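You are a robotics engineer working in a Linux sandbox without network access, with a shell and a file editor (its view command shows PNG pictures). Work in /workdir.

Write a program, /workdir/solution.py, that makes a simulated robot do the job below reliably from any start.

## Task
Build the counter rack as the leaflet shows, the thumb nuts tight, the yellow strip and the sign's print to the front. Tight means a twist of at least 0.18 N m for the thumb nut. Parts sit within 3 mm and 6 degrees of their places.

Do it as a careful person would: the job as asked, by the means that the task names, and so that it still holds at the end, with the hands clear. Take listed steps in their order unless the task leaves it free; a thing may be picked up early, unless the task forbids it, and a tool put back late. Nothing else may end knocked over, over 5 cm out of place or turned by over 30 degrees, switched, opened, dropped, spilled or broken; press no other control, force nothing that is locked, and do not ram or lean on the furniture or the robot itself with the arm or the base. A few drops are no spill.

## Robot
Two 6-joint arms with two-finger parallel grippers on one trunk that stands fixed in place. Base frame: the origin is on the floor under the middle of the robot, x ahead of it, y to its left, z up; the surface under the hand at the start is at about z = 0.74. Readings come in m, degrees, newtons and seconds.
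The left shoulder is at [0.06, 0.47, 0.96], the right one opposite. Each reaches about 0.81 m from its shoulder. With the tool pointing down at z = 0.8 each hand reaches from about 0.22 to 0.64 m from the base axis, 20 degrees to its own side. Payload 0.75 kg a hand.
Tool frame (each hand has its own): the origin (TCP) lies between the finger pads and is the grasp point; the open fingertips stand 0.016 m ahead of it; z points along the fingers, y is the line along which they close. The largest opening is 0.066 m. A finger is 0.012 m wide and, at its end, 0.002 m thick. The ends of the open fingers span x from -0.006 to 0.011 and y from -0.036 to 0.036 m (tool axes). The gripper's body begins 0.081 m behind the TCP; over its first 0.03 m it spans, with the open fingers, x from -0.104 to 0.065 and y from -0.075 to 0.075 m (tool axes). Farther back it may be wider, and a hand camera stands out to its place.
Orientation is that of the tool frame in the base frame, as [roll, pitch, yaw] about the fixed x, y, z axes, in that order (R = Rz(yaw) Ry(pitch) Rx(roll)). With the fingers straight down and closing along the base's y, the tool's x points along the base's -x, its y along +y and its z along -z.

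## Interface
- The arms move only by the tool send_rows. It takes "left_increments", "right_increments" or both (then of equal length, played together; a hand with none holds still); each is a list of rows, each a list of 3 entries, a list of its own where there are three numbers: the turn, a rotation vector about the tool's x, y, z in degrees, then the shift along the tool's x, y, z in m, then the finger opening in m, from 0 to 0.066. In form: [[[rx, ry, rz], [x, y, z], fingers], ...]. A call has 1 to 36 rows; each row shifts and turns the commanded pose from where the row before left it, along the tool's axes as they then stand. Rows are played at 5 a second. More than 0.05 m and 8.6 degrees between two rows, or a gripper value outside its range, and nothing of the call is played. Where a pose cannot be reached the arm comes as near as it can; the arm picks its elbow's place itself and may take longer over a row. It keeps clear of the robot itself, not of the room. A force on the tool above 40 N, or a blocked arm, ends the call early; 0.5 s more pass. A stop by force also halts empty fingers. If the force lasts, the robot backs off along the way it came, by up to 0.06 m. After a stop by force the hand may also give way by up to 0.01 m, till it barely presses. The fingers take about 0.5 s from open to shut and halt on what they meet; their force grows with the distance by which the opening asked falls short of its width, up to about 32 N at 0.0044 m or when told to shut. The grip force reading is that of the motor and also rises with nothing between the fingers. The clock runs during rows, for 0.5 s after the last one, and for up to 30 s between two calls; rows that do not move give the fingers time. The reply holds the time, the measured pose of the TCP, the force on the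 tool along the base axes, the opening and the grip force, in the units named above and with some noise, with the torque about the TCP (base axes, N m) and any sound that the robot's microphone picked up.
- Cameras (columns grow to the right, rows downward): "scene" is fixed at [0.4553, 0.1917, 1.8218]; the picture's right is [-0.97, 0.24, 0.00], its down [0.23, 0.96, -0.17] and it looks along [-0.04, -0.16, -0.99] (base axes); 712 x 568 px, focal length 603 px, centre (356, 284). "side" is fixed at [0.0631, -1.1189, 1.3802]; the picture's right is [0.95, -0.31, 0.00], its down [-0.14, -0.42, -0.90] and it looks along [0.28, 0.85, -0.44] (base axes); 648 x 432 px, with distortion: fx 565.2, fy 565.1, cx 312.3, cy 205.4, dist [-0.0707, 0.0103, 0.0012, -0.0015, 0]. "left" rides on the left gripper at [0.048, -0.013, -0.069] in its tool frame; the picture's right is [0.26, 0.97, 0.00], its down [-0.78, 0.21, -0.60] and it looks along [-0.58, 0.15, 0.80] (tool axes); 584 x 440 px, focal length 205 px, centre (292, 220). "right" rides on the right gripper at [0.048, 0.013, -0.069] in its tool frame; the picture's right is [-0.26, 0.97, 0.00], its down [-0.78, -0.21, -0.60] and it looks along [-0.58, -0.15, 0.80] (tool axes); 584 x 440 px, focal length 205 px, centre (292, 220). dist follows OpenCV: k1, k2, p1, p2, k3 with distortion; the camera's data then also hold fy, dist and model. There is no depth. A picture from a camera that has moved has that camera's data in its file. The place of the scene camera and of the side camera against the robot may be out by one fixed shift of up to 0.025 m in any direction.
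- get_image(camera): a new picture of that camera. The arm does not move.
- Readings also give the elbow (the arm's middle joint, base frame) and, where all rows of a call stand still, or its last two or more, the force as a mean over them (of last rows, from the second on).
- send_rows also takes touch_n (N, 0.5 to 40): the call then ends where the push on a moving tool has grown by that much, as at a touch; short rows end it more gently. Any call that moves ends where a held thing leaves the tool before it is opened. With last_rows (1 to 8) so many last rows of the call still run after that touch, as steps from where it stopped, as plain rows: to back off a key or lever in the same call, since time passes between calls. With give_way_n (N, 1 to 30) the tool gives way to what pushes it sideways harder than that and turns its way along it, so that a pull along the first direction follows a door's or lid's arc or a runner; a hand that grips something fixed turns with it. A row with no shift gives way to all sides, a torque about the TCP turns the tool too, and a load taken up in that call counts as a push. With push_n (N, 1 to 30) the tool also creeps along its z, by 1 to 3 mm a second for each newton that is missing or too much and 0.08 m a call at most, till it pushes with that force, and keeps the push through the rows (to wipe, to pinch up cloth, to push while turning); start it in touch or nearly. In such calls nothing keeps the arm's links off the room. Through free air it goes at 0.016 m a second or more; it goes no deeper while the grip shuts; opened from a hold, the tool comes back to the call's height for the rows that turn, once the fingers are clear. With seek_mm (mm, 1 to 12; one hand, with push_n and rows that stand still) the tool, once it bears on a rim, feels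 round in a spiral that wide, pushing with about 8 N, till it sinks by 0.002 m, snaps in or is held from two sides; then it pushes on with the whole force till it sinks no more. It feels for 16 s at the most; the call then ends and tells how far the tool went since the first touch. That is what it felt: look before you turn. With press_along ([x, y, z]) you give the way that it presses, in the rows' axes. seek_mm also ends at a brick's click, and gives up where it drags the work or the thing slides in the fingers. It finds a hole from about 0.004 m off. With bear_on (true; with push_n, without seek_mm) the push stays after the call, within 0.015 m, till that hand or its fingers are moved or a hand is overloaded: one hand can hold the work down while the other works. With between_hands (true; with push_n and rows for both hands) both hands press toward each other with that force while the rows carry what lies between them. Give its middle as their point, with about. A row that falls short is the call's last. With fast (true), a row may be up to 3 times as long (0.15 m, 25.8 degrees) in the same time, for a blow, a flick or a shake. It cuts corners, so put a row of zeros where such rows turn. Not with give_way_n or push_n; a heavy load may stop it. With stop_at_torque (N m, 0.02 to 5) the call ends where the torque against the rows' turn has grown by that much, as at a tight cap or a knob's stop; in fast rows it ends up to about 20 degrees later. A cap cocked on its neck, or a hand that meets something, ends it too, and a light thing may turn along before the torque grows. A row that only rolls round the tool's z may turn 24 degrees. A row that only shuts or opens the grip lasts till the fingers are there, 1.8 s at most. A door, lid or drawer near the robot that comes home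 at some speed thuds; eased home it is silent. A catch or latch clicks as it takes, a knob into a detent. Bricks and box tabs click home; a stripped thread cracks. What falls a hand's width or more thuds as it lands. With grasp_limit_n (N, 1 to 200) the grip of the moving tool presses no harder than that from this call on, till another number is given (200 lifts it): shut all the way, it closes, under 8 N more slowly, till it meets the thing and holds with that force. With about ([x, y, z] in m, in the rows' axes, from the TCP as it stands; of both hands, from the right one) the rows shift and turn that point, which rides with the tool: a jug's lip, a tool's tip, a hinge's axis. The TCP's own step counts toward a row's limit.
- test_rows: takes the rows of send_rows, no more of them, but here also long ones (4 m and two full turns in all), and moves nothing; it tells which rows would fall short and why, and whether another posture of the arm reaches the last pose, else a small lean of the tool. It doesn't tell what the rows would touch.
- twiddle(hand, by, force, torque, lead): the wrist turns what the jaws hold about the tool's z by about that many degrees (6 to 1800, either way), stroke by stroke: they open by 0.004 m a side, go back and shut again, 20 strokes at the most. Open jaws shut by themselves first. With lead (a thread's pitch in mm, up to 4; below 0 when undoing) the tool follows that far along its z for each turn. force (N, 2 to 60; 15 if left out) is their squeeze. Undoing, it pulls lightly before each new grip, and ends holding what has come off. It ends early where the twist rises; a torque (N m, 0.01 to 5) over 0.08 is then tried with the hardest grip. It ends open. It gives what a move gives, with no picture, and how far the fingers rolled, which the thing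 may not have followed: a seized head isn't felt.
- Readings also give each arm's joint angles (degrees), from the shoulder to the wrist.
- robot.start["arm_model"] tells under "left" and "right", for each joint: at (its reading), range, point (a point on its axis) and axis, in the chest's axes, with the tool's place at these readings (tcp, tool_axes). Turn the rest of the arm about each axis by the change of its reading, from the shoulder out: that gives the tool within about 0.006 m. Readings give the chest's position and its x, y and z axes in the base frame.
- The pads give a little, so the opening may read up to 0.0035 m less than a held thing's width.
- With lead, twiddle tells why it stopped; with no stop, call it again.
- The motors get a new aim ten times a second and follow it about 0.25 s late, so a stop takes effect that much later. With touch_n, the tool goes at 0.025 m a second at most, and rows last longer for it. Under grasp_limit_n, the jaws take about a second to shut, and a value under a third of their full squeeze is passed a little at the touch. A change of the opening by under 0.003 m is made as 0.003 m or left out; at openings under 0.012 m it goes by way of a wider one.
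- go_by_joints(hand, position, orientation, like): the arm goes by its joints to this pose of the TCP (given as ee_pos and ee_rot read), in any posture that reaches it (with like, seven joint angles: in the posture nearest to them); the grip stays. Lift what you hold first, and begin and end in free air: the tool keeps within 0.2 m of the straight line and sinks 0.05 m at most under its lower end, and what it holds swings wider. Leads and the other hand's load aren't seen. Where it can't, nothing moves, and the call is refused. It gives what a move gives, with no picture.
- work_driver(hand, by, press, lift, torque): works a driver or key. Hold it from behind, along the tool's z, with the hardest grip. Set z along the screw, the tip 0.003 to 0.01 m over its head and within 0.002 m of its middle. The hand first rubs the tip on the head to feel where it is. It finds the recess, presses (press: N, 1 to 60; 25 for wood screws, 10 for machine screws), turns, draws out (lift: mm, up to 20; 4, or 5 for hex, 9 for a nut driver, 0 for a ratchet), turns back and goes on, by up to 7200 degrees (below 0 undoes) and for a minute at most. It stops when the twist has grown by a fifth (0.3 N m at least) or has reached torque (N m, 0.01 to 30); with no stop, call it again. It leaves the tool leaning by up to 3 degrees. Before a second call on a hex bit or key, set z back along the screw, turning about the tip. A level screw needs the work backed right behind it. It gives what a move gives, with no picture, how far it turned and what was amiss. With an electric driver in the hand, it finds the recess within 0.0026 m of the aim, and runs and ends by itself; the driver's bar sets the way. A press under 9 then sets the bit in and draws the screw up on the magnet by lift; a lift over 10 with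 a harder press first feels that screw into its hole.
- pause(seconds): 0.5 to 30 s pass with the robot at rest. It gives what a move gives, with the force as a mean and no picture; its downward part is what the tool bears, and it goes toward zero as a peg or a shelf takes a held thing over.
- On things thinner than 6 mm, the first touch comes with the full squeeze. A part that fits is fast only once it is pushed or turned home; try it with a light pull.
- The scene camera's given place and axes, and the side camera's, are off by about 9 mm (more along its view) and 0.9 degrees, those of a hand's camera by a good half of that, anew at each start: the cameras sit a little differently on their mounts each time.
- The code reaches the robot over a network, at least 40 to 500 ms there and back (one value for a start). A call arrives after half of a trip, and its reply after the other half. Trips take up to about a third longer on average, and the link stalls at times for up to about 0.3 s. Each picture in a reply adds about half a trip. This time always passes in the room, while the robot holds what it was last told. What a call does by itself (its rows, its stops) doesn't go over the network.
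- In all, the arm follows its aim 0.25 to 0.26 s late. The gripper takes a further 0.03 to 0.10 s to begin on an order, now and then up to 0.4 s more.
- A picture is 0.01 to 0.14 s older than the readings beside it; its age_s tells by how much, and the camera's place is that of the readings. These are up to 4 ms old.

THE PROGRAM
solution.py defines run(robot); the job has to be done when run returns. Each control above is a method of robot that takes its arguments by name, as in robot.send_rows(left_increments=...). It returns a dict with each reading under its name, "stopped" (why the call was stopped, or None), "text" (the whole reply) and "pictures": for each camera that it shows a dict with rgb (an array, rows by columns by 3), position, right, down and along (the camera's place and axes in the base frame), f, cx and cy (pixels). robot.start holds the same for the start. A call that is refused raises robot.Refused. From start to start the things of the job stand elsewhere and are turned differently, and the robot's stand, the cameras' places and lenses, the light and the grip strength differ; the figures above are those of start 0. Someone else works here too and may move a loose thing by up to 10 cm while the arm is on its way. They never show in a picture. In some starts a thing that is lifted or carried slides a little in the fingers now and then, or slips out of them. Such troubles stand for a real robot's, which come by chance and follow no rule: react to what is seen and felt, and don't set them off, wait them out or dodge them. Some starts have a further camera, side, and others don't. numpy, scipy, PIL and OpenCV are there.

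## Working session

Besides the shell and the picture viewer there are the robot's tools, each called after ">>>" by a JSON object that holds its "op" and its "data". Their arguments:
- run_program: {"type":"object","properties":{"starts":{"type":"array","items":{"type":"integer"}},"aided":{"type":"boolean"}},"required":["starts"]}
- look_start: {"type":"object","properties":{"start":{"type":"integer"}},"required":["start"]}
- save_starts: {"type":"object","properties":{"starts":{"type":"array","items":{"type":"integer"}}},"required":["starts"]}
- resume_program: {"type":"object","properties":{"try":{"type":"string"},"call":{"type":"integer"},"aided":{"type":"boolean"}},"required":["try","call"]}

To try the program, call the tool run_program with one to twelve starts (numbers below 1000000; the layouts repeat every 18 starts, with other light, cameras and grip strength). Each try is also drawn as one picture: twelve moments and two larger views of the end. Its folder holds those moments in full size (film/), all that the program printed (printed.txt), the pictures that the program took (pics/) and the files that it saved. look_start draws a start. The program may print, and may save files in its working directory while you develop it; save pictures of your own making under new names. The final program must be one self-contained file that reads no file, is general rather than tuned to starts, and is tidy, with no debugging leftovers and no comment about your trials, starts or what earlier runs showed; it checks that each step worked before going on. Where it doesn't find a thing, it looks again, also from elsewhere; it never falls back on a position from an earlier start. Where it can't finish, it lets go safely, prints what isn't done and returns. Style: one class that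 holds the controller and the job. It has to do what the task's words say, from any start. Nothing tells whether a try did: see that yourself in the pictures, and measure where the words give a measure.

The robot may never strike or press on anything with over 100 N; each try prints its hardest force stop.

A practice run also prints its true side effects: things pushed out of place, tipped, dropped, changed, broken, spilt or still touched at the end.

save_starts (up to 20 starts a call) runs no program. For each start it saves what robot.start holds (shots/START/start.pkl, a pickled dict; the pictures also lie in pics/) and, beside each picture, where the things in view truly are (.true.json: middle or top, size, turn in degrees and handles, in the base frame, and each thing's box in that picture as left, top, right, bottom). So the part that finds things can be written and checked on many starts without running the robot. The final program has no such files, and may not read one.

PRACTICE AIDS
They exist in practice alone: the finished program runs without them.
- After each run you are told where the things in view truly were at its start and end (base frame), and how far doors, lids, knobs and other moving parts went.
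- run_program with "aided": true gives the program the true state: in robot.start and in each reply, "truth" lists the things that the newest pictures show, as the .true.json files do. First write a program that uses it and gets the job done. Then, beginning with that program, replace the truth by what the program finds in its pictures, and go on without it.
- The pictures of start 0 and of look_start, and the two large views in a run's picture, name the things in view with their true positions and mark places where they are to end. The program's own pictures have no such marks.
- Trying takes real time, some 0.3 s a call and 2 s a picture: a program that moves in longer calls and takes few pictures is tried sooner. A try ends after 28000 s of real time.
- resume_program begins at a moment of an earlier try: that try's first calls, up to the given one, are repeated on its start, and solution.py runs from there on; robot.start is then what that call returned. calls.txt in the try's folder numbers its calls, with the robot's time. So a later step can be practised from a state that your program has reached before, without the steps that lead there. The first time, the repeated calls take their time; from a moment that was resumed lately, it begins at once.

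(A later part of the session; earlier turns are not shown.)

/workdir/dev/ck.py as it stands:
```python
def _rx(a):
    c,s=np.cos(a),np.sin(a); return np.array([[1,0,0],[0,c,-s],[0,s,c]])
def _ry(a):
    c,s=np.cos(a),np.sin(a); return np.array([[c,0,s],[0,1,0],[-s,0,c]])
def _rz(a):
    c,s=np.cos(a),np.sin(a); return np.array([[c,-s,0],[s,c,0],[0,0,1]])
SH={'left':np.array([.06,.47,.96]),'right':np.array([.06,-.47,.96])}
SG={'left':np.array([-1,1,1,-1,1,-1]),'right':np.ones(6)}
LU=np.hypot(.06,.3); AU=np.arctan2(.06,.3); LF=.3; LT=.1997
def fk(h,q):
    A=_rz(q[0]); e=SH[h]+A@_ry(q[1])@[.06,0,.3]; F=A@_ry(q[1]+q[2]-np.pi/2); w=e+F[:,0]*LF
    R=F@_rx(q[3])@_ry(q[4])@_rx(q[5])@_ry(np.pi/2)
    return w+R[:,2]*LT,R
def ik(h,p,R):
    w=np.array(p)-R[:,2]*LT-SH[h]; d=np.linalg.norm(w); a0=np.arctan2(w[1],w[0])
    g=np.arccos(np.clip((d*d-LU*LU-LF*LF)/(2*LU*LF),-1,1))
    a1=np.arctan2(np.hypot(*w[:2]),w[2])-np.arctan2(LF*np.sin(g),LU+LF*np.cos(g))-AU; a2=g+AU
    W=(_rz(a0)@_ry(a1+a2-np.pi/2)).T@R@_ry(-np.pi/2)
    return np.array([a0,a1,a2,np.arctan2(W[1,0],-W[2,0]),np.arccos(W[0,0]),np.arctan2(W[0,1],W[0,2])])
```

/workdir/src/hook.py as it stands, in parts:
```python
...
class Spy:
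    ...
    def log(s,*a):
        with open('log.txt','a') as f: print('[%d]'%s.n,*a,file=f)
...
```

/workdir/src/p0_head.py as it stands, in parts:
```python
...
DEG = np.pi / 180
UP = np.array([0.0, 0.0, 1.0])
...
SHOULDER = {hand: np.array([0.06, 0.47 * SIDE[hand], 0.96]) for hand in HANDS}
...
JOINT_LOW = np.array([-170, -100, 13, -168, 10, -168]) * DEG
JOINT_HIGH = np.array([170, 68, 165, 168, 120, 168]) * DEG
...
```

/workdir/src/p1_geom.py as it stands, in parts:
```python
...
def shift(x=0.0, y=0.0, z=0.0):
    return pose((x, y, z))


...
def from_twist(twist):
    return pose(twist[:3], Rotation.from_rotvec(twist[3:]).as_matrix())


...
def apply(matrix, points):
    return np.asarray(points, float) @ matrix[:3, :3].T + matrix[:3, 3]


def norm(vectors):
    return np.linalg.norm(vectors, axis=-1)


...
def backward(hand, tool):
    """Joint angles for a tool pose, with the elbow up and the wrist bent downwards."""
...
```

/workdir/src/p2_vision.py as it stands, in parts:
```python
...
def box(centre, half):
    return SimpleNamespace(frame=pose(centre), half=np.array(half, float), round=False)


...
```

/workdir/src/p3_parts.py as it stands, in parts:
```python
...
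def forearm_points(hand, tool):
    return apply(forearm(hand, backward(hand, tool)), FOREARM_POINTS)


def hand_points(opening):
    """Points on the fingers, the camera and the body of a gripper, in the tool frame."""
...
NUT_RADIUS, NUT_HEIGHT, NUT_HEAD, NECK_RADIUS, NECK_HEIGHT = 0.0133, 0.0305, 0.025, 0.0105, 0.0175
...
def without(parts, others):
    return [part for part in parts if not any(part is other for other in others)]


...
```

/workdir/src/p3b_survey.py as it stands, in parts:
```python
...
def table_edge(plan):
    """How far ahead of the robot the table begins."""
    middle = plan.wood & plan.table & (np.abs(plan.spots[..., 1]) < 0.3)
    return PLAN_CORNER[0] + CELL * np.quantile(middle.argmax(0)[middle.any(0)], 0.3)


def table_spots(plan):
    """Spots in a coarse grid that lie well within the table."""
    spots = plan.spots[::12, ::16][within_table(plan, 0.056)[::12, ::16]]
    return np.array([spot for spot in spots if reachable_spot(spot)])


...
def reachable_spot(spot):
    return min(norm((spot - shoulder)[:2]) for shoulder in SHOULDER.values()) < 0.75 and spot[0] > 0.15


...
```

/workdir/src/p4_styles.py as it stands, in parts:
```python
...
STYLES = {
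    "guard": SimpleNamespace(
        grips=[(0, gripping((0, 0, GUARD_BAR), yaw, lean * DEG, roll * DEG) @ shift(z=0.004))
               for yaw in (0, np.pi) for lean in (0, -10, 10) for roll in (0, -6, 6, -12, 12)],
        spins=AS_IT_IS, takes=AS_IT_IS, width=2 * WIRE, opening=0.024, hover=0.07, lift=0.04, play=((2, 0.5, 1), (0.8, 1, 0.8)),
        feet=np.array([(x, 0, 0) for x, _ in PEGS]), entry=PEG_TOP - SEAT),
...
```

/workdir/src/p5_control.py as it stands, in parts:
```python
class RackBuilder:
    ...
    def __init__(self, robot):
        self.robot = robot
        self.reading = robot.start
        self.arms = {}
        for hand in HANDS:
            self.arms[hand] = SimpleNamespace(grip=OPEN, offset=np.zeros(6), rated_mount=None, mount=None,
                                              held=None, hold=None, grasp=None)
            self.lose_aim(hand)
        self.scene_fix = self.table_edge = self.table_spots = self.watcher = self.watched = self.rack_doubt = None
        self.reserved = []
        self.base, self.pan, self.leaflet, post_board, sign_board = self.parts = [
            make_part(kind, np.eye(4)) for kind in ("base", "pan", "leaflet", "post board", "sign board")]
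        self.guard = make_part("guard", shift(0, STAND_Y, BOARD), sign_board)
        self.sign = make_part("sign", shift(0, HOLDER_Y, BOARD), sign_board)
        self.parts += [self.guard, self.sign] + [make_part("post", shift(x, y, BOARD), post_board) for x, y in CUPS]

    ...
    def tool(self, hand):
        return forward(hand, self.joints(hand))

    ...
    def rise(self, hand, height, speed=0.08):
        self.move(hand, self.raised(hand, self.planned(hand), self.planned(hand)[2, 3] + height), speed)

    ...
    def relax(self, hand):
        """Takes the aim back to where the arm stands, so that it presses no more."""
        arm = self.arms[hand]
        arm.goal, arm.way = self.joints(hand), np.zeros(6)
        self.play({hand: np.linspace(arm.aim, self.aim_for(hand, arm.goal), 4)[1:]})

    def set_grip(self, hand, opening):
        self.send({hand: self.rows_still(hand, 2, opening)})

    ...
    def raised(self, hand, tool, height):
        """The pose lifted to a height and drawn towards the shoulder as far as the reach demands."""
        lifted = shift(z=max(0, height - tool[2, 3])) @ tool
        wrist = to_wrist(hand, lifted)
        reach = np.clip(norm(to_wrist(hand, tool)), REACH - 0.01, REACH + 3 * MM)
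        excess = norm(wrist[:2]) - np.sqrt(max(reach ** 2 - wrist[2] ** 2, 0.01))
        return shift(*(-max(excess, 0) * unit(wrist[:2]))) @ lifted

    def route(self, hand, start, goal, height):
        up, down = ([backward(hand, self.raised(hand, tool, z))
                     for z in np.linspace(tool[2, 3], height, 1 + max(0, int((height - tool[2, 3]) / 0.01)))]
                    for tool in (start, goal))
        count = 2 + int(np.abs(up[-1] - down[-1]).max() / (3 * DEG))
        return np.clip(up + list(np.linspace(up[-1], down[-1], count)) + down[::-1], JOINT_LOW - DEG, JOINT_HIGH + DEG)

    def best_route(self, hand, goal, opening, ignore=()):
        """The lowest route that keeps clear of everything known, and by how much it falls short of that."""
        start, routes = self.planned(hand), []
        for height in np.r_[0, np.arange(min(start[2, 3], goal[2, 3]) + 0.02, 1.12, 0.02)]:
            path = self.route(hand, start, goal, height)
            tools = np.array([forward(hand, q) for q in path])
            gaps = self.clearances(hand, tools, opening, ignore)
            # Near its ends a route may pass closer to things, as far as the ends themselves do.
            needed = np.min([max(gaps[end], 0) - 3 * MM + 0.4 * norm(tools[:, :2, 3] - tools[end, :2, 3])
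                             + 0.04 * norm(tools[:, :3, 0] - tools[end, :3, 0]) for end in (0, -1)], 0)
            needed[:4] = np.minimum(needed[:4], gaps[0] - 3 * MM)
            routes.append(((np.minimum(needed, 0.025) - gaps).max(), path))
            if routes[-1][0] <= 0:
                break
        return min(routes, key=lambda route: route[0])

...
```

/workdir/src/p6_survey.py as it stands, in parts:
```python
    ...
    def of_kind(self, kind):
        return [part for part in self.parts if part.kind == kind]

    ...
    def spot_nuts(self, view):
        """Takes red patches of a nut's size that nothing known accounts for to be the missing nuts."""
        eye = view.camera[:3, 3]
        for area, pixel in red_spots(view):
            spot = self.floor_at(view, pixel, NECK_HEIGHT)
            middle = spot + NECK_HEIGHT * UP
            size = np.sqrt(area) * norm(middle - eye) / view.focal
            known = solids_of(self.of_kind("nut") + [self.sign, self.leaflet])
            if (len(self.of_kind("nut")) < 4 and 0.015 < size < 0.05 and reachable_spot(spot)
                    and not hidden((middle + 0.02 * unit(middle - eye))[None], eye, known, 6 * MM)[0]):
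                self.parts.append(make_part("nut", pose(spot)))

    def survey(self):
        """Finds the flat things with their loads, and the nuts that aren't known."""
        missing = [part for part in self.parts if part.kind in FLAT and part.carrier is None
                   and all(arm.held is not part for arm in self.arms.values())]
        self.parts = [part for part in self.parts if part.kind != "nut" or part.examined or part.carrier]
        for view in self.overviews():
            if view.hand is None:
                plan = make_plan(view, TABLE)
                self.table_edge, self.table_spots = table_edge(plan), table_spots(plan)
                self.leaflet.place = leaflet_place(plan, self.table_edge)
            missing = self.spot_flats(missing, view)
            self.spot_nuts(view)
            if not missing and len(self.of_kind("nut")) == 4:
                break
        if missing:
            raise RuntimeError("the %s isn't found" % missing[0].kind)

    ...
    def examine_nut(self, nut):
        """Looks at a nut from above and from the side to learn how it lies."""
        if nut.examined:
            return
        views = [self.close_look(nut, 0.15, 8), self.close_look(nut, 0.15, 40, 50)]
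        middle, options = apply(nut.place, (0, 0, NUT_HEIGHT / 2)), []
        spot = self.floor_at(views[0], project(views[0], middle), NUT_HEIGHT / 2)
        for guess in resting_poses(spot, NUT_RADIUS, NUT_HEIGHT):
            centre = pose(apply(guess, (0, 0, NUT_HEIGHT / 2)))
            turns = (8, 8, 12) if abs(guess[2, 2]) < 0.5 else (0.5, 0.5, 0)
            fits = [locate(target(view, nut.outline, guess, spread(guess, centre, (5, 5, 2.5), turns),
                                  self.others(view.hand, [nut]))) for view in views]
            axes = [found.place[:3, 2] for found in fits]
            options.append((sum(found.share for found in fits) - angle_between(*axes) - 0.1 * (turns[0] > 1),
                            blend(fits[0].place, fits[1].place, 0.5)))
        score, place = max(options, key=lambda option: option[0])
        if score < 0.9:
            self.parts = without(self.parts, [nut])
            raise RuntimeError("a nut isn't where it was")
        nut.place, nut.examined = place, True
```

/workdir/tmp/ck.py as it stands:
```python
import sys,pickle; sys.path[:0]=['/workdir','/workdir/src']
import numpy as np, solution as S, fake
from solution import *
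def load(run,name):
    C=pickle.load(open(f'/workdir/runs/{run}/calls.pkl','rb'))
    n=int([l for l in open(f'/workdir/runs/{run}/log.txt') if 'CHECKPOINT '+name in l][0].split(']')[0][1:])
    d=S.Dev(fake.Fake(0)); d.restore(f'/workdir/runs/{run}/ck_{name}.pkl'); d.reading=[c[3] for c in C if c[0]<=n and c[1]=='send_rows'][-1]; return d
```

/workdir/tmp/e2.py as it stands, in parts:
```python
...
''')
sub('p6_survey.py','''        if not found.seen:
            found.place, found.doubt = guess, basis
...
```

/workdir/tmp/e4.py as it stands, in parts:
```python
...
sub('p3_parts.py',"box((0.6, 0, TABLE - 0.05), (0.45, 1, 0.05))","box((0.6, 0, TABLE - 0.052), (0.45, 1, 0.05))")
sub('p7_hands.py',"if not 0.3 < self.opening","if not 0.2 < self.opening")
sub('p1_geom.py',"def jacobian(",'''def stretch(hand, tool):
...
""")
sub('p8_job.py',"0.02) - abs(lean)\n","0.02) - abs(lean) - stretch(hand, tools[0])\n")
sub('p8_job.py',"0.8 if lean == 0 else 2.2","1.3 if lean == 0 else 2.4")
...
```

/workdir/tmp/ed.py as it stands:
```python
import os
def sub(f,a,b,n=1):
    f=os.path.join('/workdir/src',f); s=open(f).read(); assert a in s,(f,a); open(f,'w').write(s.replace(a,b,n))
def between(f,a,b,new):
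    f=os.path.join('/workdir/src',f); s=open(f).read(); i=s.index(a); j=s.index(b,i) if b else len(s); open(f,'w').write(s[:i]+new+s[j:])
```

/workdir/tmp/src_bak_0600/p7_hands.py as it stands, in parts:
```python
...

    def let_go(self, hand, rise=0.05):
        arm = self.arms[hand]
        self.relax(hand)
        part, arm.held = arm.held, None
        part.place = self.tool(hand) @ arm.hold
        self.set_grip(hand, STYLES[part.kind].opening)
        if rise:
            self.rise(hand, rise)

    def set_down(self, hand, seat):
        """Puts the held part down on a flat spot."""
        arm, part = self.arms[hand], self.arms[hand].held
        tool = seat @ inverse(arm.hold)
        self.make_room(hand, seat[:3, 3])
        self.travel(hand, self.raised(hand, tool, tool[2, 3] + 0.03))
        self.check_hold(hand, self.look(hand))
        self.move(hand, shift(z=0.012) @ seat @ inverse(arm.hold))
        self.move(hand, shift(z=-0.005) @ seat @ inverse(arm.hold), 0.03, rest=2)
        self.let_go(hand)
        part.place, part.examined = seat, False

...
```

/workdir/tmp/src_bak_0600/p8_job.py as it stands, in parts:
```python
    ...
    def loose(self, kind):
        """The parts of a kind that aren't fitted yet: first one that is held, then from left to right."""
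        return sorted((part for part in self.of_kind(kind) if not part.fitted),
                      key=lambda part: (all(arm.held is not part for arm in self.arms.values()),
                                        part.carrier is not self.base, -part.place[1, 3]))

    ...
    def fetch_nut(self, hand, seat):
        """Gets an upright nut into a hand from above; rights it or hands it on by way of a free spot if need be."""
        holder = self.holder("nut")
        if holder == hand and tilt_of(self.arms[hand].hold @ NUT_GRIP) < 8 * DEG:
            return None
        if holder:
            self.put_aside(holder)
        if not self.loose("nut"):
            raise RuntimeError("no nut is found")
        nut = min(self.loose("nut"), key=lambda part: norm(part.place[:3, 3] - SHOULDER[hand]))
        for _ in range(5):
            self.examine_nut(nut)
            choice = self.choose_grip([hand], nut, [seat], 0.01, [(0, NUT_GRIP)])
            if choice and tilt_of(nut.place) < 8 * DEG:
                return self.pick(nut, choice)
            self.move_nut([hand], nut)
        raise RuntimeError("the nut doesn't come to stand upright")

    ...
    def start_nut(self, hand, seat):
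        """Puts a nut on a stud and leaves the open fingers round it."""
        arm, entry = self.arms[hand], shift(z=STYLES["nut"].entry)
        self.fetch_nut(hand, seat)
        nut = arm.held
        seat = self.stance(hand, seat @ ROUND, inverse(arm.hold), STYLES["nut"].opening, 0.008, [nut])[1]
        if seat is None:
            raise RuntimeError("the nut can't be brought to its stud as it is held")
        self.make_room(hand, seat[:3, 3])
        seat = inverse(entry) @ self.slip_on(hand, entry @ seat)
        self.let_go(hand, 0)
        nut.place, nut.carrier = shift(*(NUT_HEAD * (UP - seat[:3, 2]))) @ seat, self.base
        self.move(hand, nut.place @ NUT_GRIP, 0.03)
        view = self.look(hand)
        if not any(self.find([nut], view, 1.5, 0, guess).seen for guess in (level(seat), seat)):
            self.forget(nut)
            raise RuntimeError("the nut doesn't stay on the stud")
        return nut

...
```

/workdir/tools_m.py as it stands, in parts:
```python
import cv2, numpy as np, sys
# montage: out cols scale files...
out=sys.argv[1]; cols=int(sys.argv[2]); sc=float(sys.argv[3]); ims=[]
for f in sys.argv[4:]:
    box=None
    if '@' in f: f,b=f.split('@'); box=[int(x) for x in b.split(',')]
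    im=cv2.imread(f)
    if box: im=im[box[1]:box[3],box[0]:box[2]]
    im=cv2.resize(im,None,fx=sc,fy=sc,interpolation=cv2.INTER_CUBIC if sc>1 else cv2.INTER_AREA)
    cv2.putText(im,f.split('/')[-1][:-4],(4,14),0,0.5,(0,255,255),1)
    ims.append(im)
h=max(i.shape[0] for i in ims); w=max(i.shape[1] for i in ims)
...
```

View /workdir/tmp/a.png

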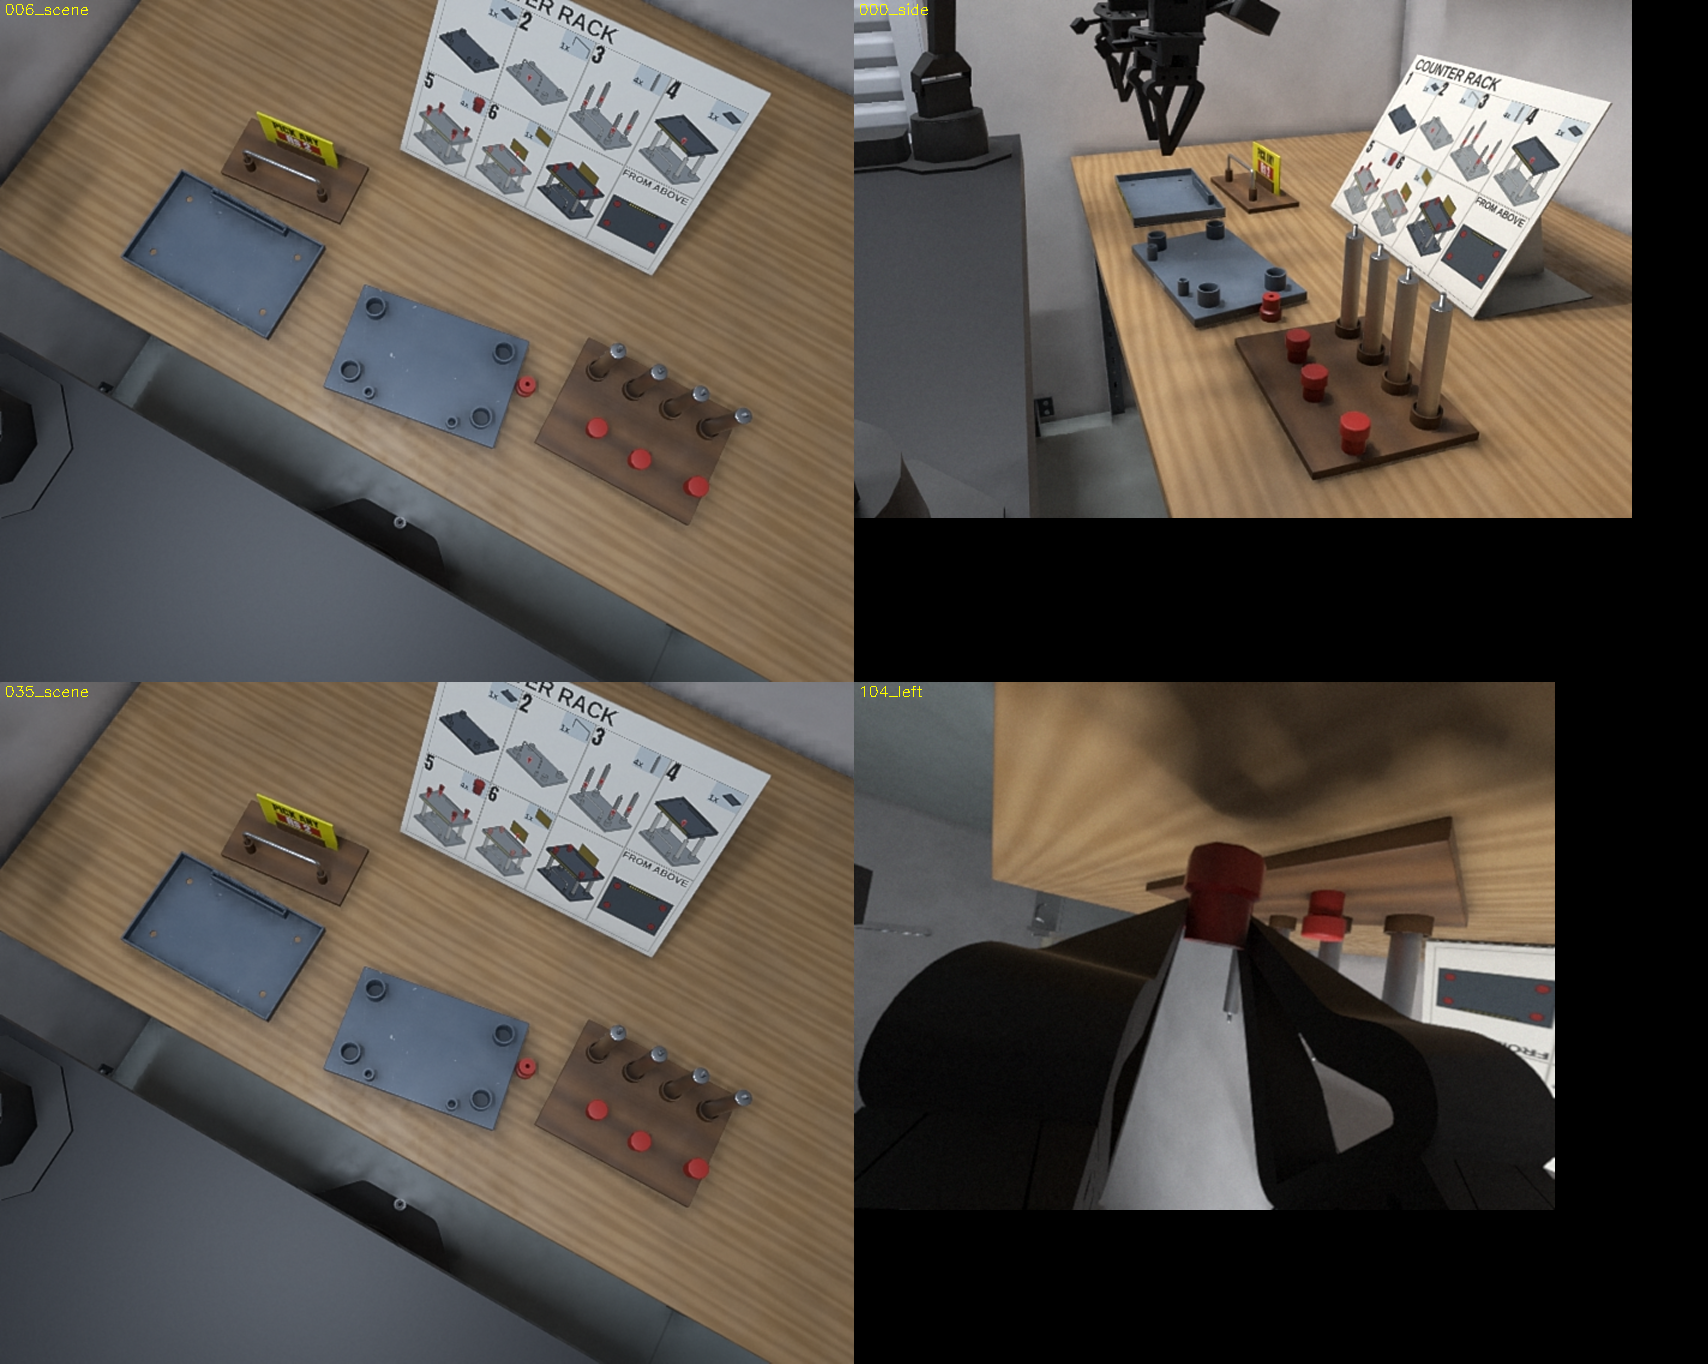

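```bash
cd /workdir/tmp; python3 - <<'EOF'
import sys; sys.path[:0]=['/workdir','/workdir/src']
from ck import *
C=pickle.load(open('/workdir/runs/035_start29/calls.pkl','rb'))
d=load('035_start29','findingtheparts')
d.reading=[c[3] for c in C if c[0]==67][0]; t=d.tool('left')
rows=[c[2] for c in C if c[0]==69][0]['left_increments']
for i,(r,s,g) in enumerate(rows):
    t=t@from_twist(np.r_[s,np.array(r)*DEG]); P=apply(t,hand_points(.02))
    if i>22: print(i+1,t[:3,3].round(3),(backward('left',t)/DEG).round(),P[P[:,1].argmax()].round(3),forearm_points('left',t)[:,1].max().round(3))
EOF
grep -n "wall\|WALL" /workdir/src/*.py | cut -c1-160; python3 /workdir/tools_m.py /workdir/tmp/a.png 2 2.5 /workdir/runs/035_start29/pics/000_side.png@150,0,400,150 /workdir/runs/035_start66/pics/034_scene.png@450,250,712,568
```

```text
24 [0.523 0.476 0.945] [  6.  22.  83. -13.  74. -43.] [0.523 0.631 1.055] 0.549
25 [0.504 0.505 0.951] [ 11.  20.  85. -15.  77. -44.] [0.492 0.665 1.054] 0.586
26 [0.483 0.531 0.958] [ 16.  18.  87. -17.  80. -46.] [0.457 0.694 1.053] 0.622
27 [0.46  0.553 0.966] [ 21.  16.  90. -20.  83. -47.] [0.42  0.718 1.052] 0.654
28 [0.437 0.573 0.973] [ 26.  14.  92. -22.  85. -49.] [0.382 0.738 1.051] 0.685
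29 [0.413 0.59  0.982] [ 32.  12.  94. -25.  88. -50.] [0.343 0.753 1.051] 0.712
30 [0.405 0.602 0.948] [ 34.  15.  97. -26.  86. -48.] [0.329 0.764 1.013] 0.732
31 [0.405 0.607 0.91 ] [ 35.  19. 100. -26.  80. -46.] [0.329 0.769 0.975] 0.738
32 [0.406 0.612 0.871] [ 35.  23. 102. -26.  75. -43.] [0.479 0.773 0.941] 0.744
33 [0.406 0.616 0.845] [ 36.  26. 102. -26.  71. -41.] [0.479 0.777 0.916] 0.748
34 [0.408 0.619 0.833] [ 36.  28. 102. -26.  70. -41.] [0.481 0.779 0.905] 0.751
35 [0.408 0.619 0.833] [ 36.  28. 102. -26.  70. -41.] [0.481 0.779 0.905] 0.751
36 [0.408 0.619 0.833] [ 36.  28. 102. -26.  70. -41.] [0.481 0.779 0.905] 0.751
/workdir/src/p3_parts.py:62:WALL_SOLIDS = [box((-0.85, 0, 0.4), (0.1, 1.5, 0.8))]
/workdir/src/p3_parts.py:103:PAN_HEIGHT, PAN_WALL, PAN_FLOOR, HOLE_RADIUS = 0.017, 0.0028, 0.003, 0.0045
/workdir/src/p3_parts.py:132:    """Of the lower and upper edge of an upright wall, the samples that stand out against the background."""
/workdir/src/p3_parts.py:163:    rim, floor = (rectangle((0, 0, z), HALF_LENGTH - PAN_WALL, HALF_DEPTH - PAN_WALL, sign * BRIGHT)
/workdir/src/p3_parts.py:177:        wall = shift(0, -HALF_DEPTH, PAN_HEIGHT / 2) @ turn(0, np.pi / 2)
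/workdir/src/p3_parts.py:178:        edges.append(placed(wall, rectangle((0, 0, 0), *STRIP_HALF, YELLOW, 4 * MM)))
/workdir/src/p5_control.py:207:        """The solids of the trunk, the wall beside the table, all parts but these and the hands but this one."""
/workdir/src/p5_control.py:212:        return (TRUNK_SOLIDS + moved(self.leaflet.place, WALL_SOLIDS) + solids_of(without(self.parts, ignore))
```

View /workdir/tmp/a.png

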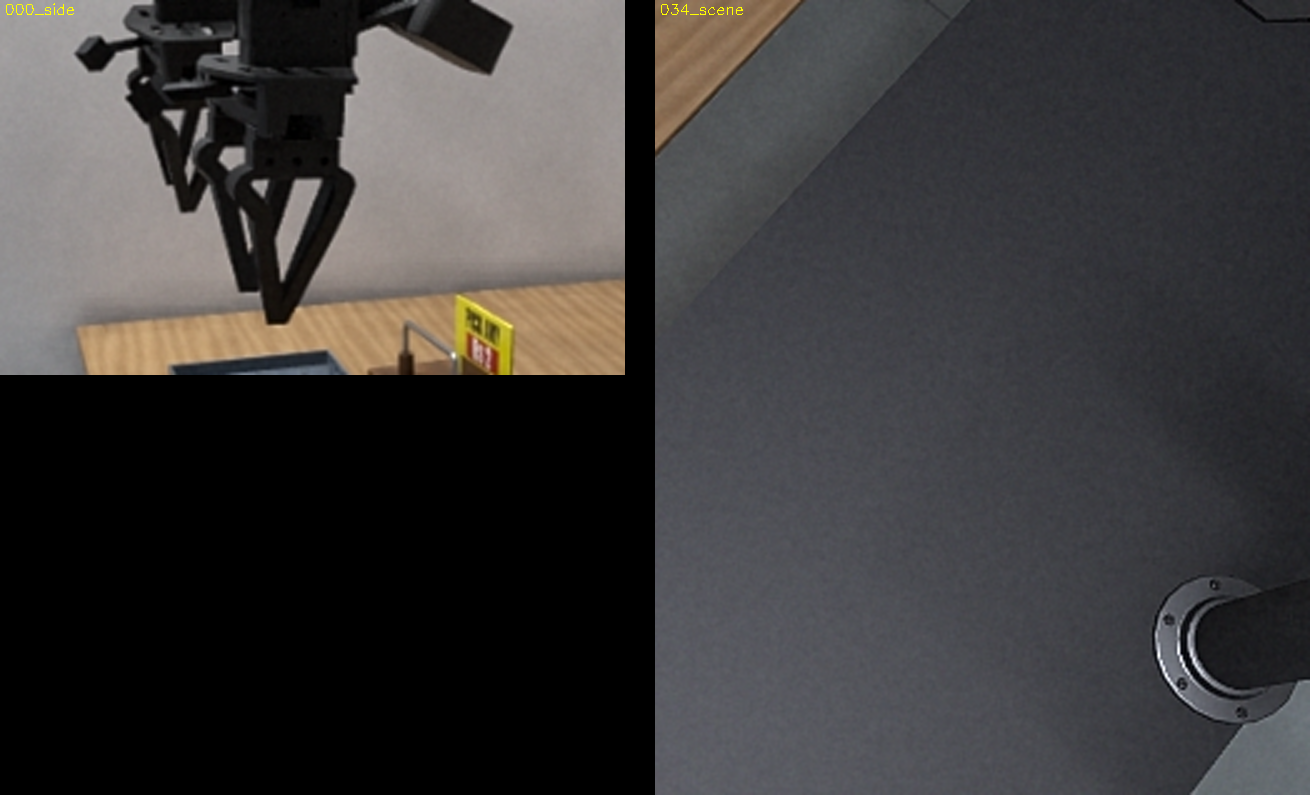

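```bash
cd /workdir/runs/035_start66/pics; python3 /workdir/tools_m.py /workdir/tmp/a.png 2 1 034_scene.png 037_right.png; cd /workdir/runs; grep -n -B9 -A3 "FAULT" 035_start36/log.txt | cut -c1-200
```

```text
344-[355] settle left True 0 [ 0.5  0.5 -1.2] -> [ 0.5  0.5 -1.2] [0.2 0.1 0.1]
345-[359]   fit ['left'] nut 23 1.0 strain 0.9 [-0.9  0.   0.7  0.3  0.4  0. ] sd [0.5 0.4 0.8]
346-[359]   held [-0.4  0.1 -2.3  0.3 -0.5 -0. ] open 0.0264 [([0.35, 0.002, 0.919], 180.0, 0, [0.903, 0.934])]
347-[361]   fit ['left'] nut 20 0.87 strain 0.8 [-0.9  0.1  0.4  0.5  0.1  0. ] sd [0.6 0.4 0.8]
348-[361]   fit ['left'] pan 133 0.7 strain 1.1 [-1.   0.  -1.8  0.2  0.2  0.3] sd [0.3 0.3 0.7]
349-[361]   stud [3.6 0.5 0. ]
350-[364] settle left True 2 [-0.1  1.8 -2.3] -> [ 0.2 -0.1  0.9] [-0.1 -0.2 -0.1]
351-[366] LOWER 2 of 2 13.8 F [0.8, -0.6, 4.1]
352-[367] DIP top [467.3 115.3 893.7] rest [-0.1  0.6 -7.9] F [0.8, -0.6, 4.1] (array([-100.3,   58.1,  163. ]), 'tilt', 0, 'yaw', -132, [0.887, 0.918])
353:[367] FAULT the nut doesn't meet the stud ['fit_nut', 'start_nut', 'slip_on']
354-[372] SURVEY edge 0.228 leaflet [0.648 0.026] [('base', [2, 3, 0, 0]), ('pan', [1, 2, 0, 0]), ('post board', [0.443, -0.253, 0.752]), ('sign board', [0.524, 0.316, 0.757]), ('nut', [-5, -1, -2]), 
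355-[374]   fit ['left'] nut 21 0.91 strain 0.6 [-0.6  0.  -0.2  0.2  0.9  0. ] sd [0.5 0.4 0.8]
356-[374]   fit ['left'] pan 141 0.75 strain 0.7 [ 0.5  0.  -0.5  0.1  0.2  0.1] sd [0.2 0.3 0.7]
```

View /workdir/tmp/a.png

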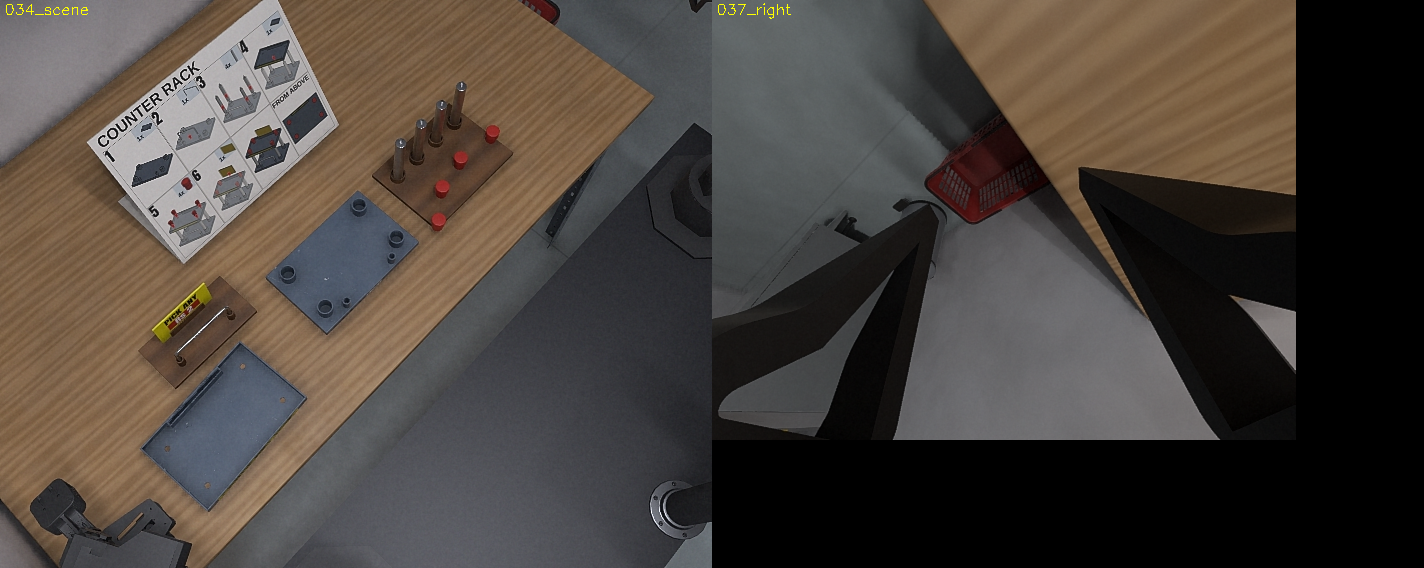

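```bash
cd /workdir/tmp; cat > t67.py <<'EOF'
import pickle,glob,re,numpy as np
out=[]
for run in sorted(glob.glob('/workdir/runs/035_start*')):
    C={c[0]:c for c in pickle.load(open(run+'/calls.pkl','rb'))}; L=open(run+'/log.txt').read()
    for m in re.finditer(r'\[(\d+)\] DIP',L):
        n=int(m[1])
        if n+2 in C and C[n+2][1]=='send_rows':
            k=[k for k in C[n+2][2] if 'incr' in k][0]; h=k.split('_')[0]
            if C[n+2][2][k][-1][2]>.03:
                P=[np.array(C[i][3][h+'_ee_pos'])*1e3 for i in (n-1,n+1,n+2)]
                out.append('%s:%s'%(run[-2:],np.r_[np.hypot(*(P[1]-P[0])[:2]),(P[1]-P[0])[2],(P[2]-P[1])[2]].round(1).tolist()))
print(*out)
EOF
python3 t67.py
```

```text
20:[0.1, 0.2, -0.2] 20:[0.1, 0.2, 0.3] 20:[0.1, 0.2, 1.7] 20:[0.2, 0.9, 0.9] 36:[0.1, 0.2, 0.2] 36:[0.1, 0.2, 0.3] 36:[0.4, 0.0, 0.0] 36:[0.4, 0.1, 0.1] 46:[0.2, 0.4, 0.2] 46:[0.4, 0.3, 0.1] 46:[0.1, -0.1, 2.6] 46:[0.1, -0.1, 0.0] 57:[0.4, 0.0, 0.0] 57:[0.4, 0.0, -0.2] 57:[0.3, 0.2, 0.0] 57:[0.4, 0.1, 0.1] 59:[0.2, 0.1, 0.1] 59:[0.1, 0.1, 0.1] 59:[0.4, 0.2, 0.2] 59:[0.7, 0.1, 0.1] 62:[0.2, 0.2, 1.7] 62:[0.1, 0.2, -0.1] 62:[0.6, 0.0, 0.6] 62:[0.2, 0.0, 0.1] 63:[0.2, -0.1, 0.1] 63:[0.1, 0.0, 0.2] 63:[0.4, 0.6, 2.7] 63:[0.1, 0.2, 0.3] 67:[0.1, 0.5, 0.6] 67:[0.9, 0.5, 0.3] 67:[0.3, 0.5, 1.3] 67:[0.3, 0.2, 0.2] 69:[0.8, 0.3, -0.1] 69:[0.6, 0.2, -0.2] 69:[0.4, 2.2, 0.7] 69:[0.2, 0.3, 0.1] 71:[0.6, 0.3, 0.4] 71:[0.1, 0.2, -0.2] 71:[0.8, 4.0, 1.0] 71:[0.9, 2.2, 0.1]
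```

```bash
cd /workdir/tmp; python3 - <<'EOF'
exec(open('ed.py').read())
between('p7_hands.py','    def let_go(','    def set_down(','''    def let_go(self, hand):
        arm = self.arms[hand]
        self.relax(hand)
        part, arm.held = arm.held, None
        part.place = self.tool(hand) @ arm.hold
        self.set_grip(hand, STYLES[part.kind].opening)
        self.rise(hand, 0.05)

''')
sub('p8_job.py','''        self.let_go(hand, 0)
        nut.place, nut.carrier = shift(*(NUT_HEAD * (UP - seat[:3, 2]))) @ seat, self.base
''','''        # The fingers open while they still press, as an arm that relaxes may lift the nut off the stud.
        arm.held, nut.place, nut.carrier = None, shift(*(NUT_HEAD * (UP - seat[:3, 2]))) @ seat, self.base
        self.set_grip(hand, STYLES["nut"].opening)
''')
sub('p8_job.py','''        nut = min(self.loose("nut"), key=lambda part: norm(part.place[:3, 3] - SHOULDER[hand]))
''','''        nut = min(self.loose("nut"), key=lambda part: (part.place[2, 3] < self.pan.place[2, 3],
                                                       norm(part.place[:3, 3] - SHOULDER[hand])))
''')
sub('p8_job.py','''Gets an upright nut into a hand from above; rights it or hands it on by way of a free spot if need be."""''','''Gets a nut into a hand from above, first any that lies in the pan; rights it or hands it on if need be."""''')
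sub('p3_parts.py','box((-0.85, 0, 0.4), (0.1, 1.5, 0.8))','box((-0.82, 0, 0.4), (0.1, 1.5, 0.8))')
between('p5_control.py','    def route(','    def best_route(','''    def route(self, hand, start, goal, height, side):
        """Joint angles by way of a height; ends that lie farther left than the side are drawn in to it up there."""
        legs = []
        for tool in (start, goal):
            rises = np.linspace(tool[2, 3], height, 1 + max(0, int((height - tool[2, 3]) / 0.01)))
            steps = [(0, z) for z in rises] + [(y, height) for y in np.arange(0.01, tool[1, 3] - side, 0.01)]
            legs.append([backward(hand, self.raised(hand, shift(y=-y) @ tool, z)) for y, z in steps])
        up, down = legs
        across = np.linspace(up[-1], down[-1], 2 + int(np.abs(up[-1] - down[-1]).max() / (3 * DEG)))
        return np.clip(up + list(across) + down[::-1], JOINT_LOW - DEG, JOINT_HIGH + DEG)

''')
sub('p5_control.py','''        for height in np.r_[0, np.arange(min(start[2, 3], goal[2, 3]) + 0.02, 1.12, 0.02)]:
            path = self.route(hand, start, goal, height)
''','''        heights = np.r_[0, np.arange(min(start[2, 3], goal[2, 3]) + 0.02, 1.12, 0.02)]
        for side, height in product((1, self.leaflet.place[1, 3] + 0.42), heights):
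            path = self.route(hand, start, goal, height, side)
''')
sub('p5_control.py','''        self.scene_fix = self.table_edge = self.table_spots = self.watcher = self.watched = self.rack_doubt = None
        self.reserved = []
''','''        self.scene_fix = self.table_edge = self.table_top = self.table_spots = None
        self.watcher = self.watched = self.rack_doubt = None
        self.reserved, self.not_nuts = [], []
''')
sub('p6_survey.py','''            if (len(self.of_kind("nut")) < 4 and 0.015 < size < 0.05 and reachable_spot(spot)
''','''            if (len(self.of_kind("nut")) < 4 and 0.015 < size < 0.05 and reachable_spot(spot)
                    and norm((self.table_top - spot)[:, :2]).min() < 0.005
                    and all(norm(spot - other) > 0.015 for other in self.not_nuts)
''')
sub('p6_survey.py','''                self.table_edge, self.table_spots = table_edge(plan), table_spots(plan)
''','''                self.table_edge, self.table_spots = table_edge(plan), table_spots(plan)
                self.table_top = plan.spots[plan.table]
''')
sub('p6_survey.py','''            if not missing and len(self.of_kind("nut")) == 4:
                break
        if missing:''','''            if not missing and len(self.of_kind("nut")) == 4:
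                return
        self.not_nuts = []
        if missing:''')
sub('p6_survey.py','''            self.parts = without(self.parts, [nut])
            raise RuntimeError("a nut isn't where it was")''','''            self.parts = without(self.parts, [nut])
            self.not_nuts.append(nut.place[:3, 3])
            raise RuntimeError("a nut isn't where it was")''')
EOF
cat /workdir/src/p1_geom.py; cat /workdir/src/lib.py | head -60
```

```text
def pose(position=(0, 0, 0), rotation=None):
    matrix = np.eye(4)
    matrix[:3, 3] = position
    if rotation is not None:
        matrix[:3, :3] = rotation
    return matrix


def shift(x=0.0, y=0.0, z=0.0):
    return pose((x, y, z))


def turn(axis, angle):
    """Rotation about the x (0), y (1) or z (2) axis."""
    matrix = np.eye(4)
    i, j = (axis + 1) % 3, (axis + 2) % 3
    matrix[i, i] = matrix[j, j] = np.cos(angle)
    matrix[j, i], matrix[i, j] = np.sin(angle), -np.sin(angle)
    return matrix


def from_twist(twist):
    return pose(twist[:3], Rotation.from_rotvec(twist[3:]).as_matrix())


def to_twist(matrix):
    return np.r_[matrix[:3, 3], Rotation.from_matrix(matrix[:3, :3]).as_rotvec()]


def apply(matrix, points):
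    return np.asarray(points, float) @ matrix[:3, :3].T + matrix[:3, 3]


def norm(vectors):
    return np.linalg.norm(vectors, axis=-1)


def unit(vectors):
    return vectors / (norm(vectors)[..., None] + 1e-12)


def wrap(angle, period=2 * np.pi):
    return (angle + period / 2) % period - period / 2


def heading(vector):
    return np.arctan2(vector[1], vector[0])


def angle_between(a, b):
    return np.arccos(np.clip(unit(a) @ unit(b), -1, 1))


def level(matrix, height=None):
    """The upright pose with the same place and heading."""
    x, y, z = matrix[:3, 3]
    return shift(x, y, z if height is None else height) @ turn(2, heading(matrix[:3, 0]))


def blend(a, b, share):
    return a @ from_twist(share * to_twist(inverse(a) @ b))


def forearm(hand, q):
    """The frame at the elbow whose x axis runs to the wrist."""
    return pose(SHOULDER[hand]) @ turn(2, q[0]) @ turn(1, q[1]) @ pose(UPPER_ARM) @ turn(1, q[2] - np.pi / 2)


def forward(hand, q):
    """Tool pose for six joint angles."""
    wrist = turn(0, q[3]) @ turn(1, q[4]) @ turn(0, q[5]) @ turn(1, np.pi / 2)
    return forearm(hand, q) @ shift(FOREARM) @ wrist @ shift(z=HAND_LENGTH)


def to_wrist(hand, tool):
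    """Vector from the shoulder to the wrist."""
    return tool[:3, 3] - HAND_LENGTH * tool[:3, 2] - SHOULDER[hand]


def backward(hand, tool):
    """Joint angles for a tool pose, with the elbow up and the wrist bent downwards."""
    wrist, upper = to_wrist(hand, tool), norm(UPPER_ARM)
    crank = np.arctan2(UPPER_ARM[0], UPPER_ARM[2])
    bend = np.arccos(np.clip((wrist @ wrist - upper ** 2 - FOREARM ** 2) / (2 * upper * FOREARM), -1, 1))
    waist, elbow = heading(wrist), bend + crank
    shoulder = (np.arctan2(norm(wrist[:2]), wrist[2]) - crank
                - np.arctan2(FOREARM * np.sin(bend), upper + FOREARM * np.cos(bend)))
    rest = inverse(turn(2, waist) @ turn(1, shoulder + elbow - np.pi / 2)) @ tool @ turn(1, -np.pi / 2)
    return np.array([waist, shoulder, elbow, np.arctan2(rest[1, 0], -rest[2, 0]),
                     np.arccos(np.clip(rest[0, 0], -1, 1)), np.arctan2(rest[0, 1], rest[0, 2])])


def reachable(hand, tool, reach=REACH):
    q = backward(hand, tool)
    return norm(to_wrist(hand, tool)) <= reach and (q > JOINT_LOW).all() and (q < JOINT_HIGH).all()


def stretch(hand, tool):
    """The cost of a pose near the end of the reach, where the joints' friction tells most."""
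    return 40 * max(0, norm(to_wrist(hand, tool)) - REACH + 0.025)


def jacobian(hand, q, point):
    """Motion of a point that rides with the tool, and the tool's turning, per joint angle."""
    tool = forward(hand, q)
    columns = []
    for step in np.eye(6) * 1e-6:
        moved = forward(hand, q + step) @ inverse(tool)
        columns.append(np.r_[apply(moved, point) - point, to_twist(moved)[3:]] / 1e-6)
    return np.array(columns).T


def lag(q, way):
    """How far each joint's aim has to lead for the joint to move forwards (1) or backwards (-1)."""
    lean = q[1] / DEG
    ahead = np.array([0.16, -0.007 * lean, 0.25, 0.22, 0.3, 0.18])
    behind = np.array([-0.19, -1.85 - 0.027 * lean, -0.85, -0.12, -0.38, -0.18])
    return ((ahead + behind) / 2 + way * (ahead - behind) / 2) * DEG


def pointing(hand, position, yaw, tilt=0.0):
    """Tool pose with the fingers down, its x at this heading, then tilted away from the shoulder."""
    outward = heading(np.asarray(position) - SHOULDER[hand])
    lean = turn(2, outward) @ turn(1, -tilt) @ turn(2, -outward)
    return pose(position) @ lean @ turn(2, yaw) @ turn(0, np.pi)

import glob,pickle,json,time,sys
for _f in sorted(glob.glob('/workdir/src/p[0-4]*_*.py')): exec(open(_f).read())
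np.set_printoptions(precision=4, suppress=True, linewidth=170)
def read_pose(r,h): return pose(r[h+'_ee_pos'],Rotation.from_euler('xyz',r[h+'_ee_rot'],degrees=True).as_matrix())
def tw(M): t=to_twist(M); return np.r_[t[:3]*1e3,t[3:]/DEG].round(2)
def draw(view,items,sc=2,box=None,gamma=1,solids=()):
    im=(255*(view.rgb[...,::-1]/255.)**gamma).astype(np.uint8)
    im=cv2.resize(im,None,fx=sc,fy=sc,interpolation=cv2.INTER_CUBIC)
    for k,(outline,place) in enumerate(items):
        s,px,n=edges_in(view,outline,place,solids); ok=in_sight(view,px)
        col=[(0,255,0),(255,0,255),(0,255,255),(255,255,0)][k%4]
        for u in px[ok]: cv2.circle(im,tuple((((u+.5)*sc-.5)*16).round().astype(int)),14,col,-1,cv2.LINE_AA,4)
    if box is not None: im=im[max(0,int(box[1]*sc)):int(box[3]*sc),max(0,int(box[0]*sc)):int(box[2]*sc)]
    return im
import os
if os.path.exists('/workdir/tmp/a.png'): os.remove('/workdir/tmp/a.png')
def sheet(ims,cols,out='/workdir/tmp/a.png'):
    h=max(i.shape[0] for i in ims); w=max(i.shape[1] for i in ims)
    ims=[cv2.copyMakeBorder(i,0,h-i.shape[0],0,w-i.shape[1],0) for i in ims]
    while len(ims)%cols: ims.append(np.zeros_like(ims[0]))
    cv2.imwrite(out,np.vstack([np.hstack(ims[i:i+cols]) for i in range(0,len(ims),cols)]))
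def shape_fit(obs,make,par,free,widths=(4,3,3,2,2,1.5,1.5,1.5),prior=0.004):
    """obs: list of dict(view,key,extra); poses: shared by key -> (place,basis). make(par,extra)->outline"""
    obs,poses=obs; par=dict(par); keys=list(poses); st={k:np.zeros(poses[k][1].shape[1]) for k in keys}
    off={};n=len(free)
    for k in keys: off[k]=n; n+=len(st[k])
    p0=dict(par)
    for w in widths:
        H=np.eye(n); g=np.zeros(n); H[:len(free),:len(free)]/=prior**2; g[:len(free)]=[(p0[f]-par[f])/prior**2 for f in free]
        for k in keys: g[off[k]:off[k]+len(st[k])]=-st[k]
        stats=[]
        for o in obs:
            v=o['view']; place,B=poses[o['key']]; cur=place@from_twist(B@st[o['key']]); eye=apply(inverse(cur),v.camera[:3,3])
            S,vis=make(par,o.get('extra'),eye)
            s,px,nn=edges_in(v,lambda e:S,cur); ok=in_sight(v,px)&vis
            if not ok.any(): stats.append((0,0)); continue
            d,stg=find_edges(v,px[ok],nn[ok],s[ok,9:],w); J=[]
            f=lambda M,S_:((project(v,apply(M,S_[ok,:3]))-px[ok])*nn[ok]).sum(1)
            for fr in free:
                p2=dict(par); p2[fr]+=1e-6; J.append(f(cur,make(p2,o.get('extra'),eye)[0])/1e-6)
            for c in B.T: J.append(f(cur@from_twist(c*1e-4),S)/1e-4)
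            J=np.array(J).T; ns=max(.35,w/4); W=np.clip(stg/.06,0,1)**2/(ns*(1+(d/ns)**2))**2
            ix=np.r_[np.arange(len(free)),off[o['key']]+np.arange(B.shape[1])].astype(int)
            H[np.ix_(ix,ix)]+=J.T@(J*W[:,None]); g[ix]+=J.T@(W*d); stats.append((int(ok.sum()),int(((abs(d)<.8)&(stg>.025)).sum())))
        x=np.linalg.solve(H,g)
        for i,fr in enumerate(free): par[fr]+=x[i]
        for k in keys: st[k]+=x[off[k]:off[k]+len(st[k])]
    sd=np.sqrt(np.diag(np.linalg.inv(H)))
    print(' '.join('%s=%.2f(%.2f)'%(f,par[f]*1e3,sd[i]*1e3) for i,f in enumerate(free)))
    return par,{k:poses[k][0]@from_twist(poses[k][1]@st[k]) for k in keys},stats
def trace(run,hand,a,b):
    C=pickle.load(open(f'/workdir/runs/{run}/calls.pkl','rb')); cmd=None; out=[]
    for n,name,kw,r in C:
        if name=='go_by_joints' and kw['hand']==hand: cmd=pose(kw['position'],Rotation.from_euler('xyz',kw['orientation'],degrees=True).as_matrix())
        if name=='send_rows' and hand+'_increments' in kw and cmd is not None:
            for w,t,g in kw[hand+'_increments']: cmd=cmd@from_twist(np.r_[t,np.array(w)*DEG])
        if name!='get_image' and a<=n<=b: out.append((n,backward(hand,cmd)/DEG,backward(hand,read_pose(r,hand))/DEG,r))
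    return out
def load_views(run,mask=True):
    V=pickle.load(open(f'/workdir/runs/{run}/views.pkl','rb'))
```

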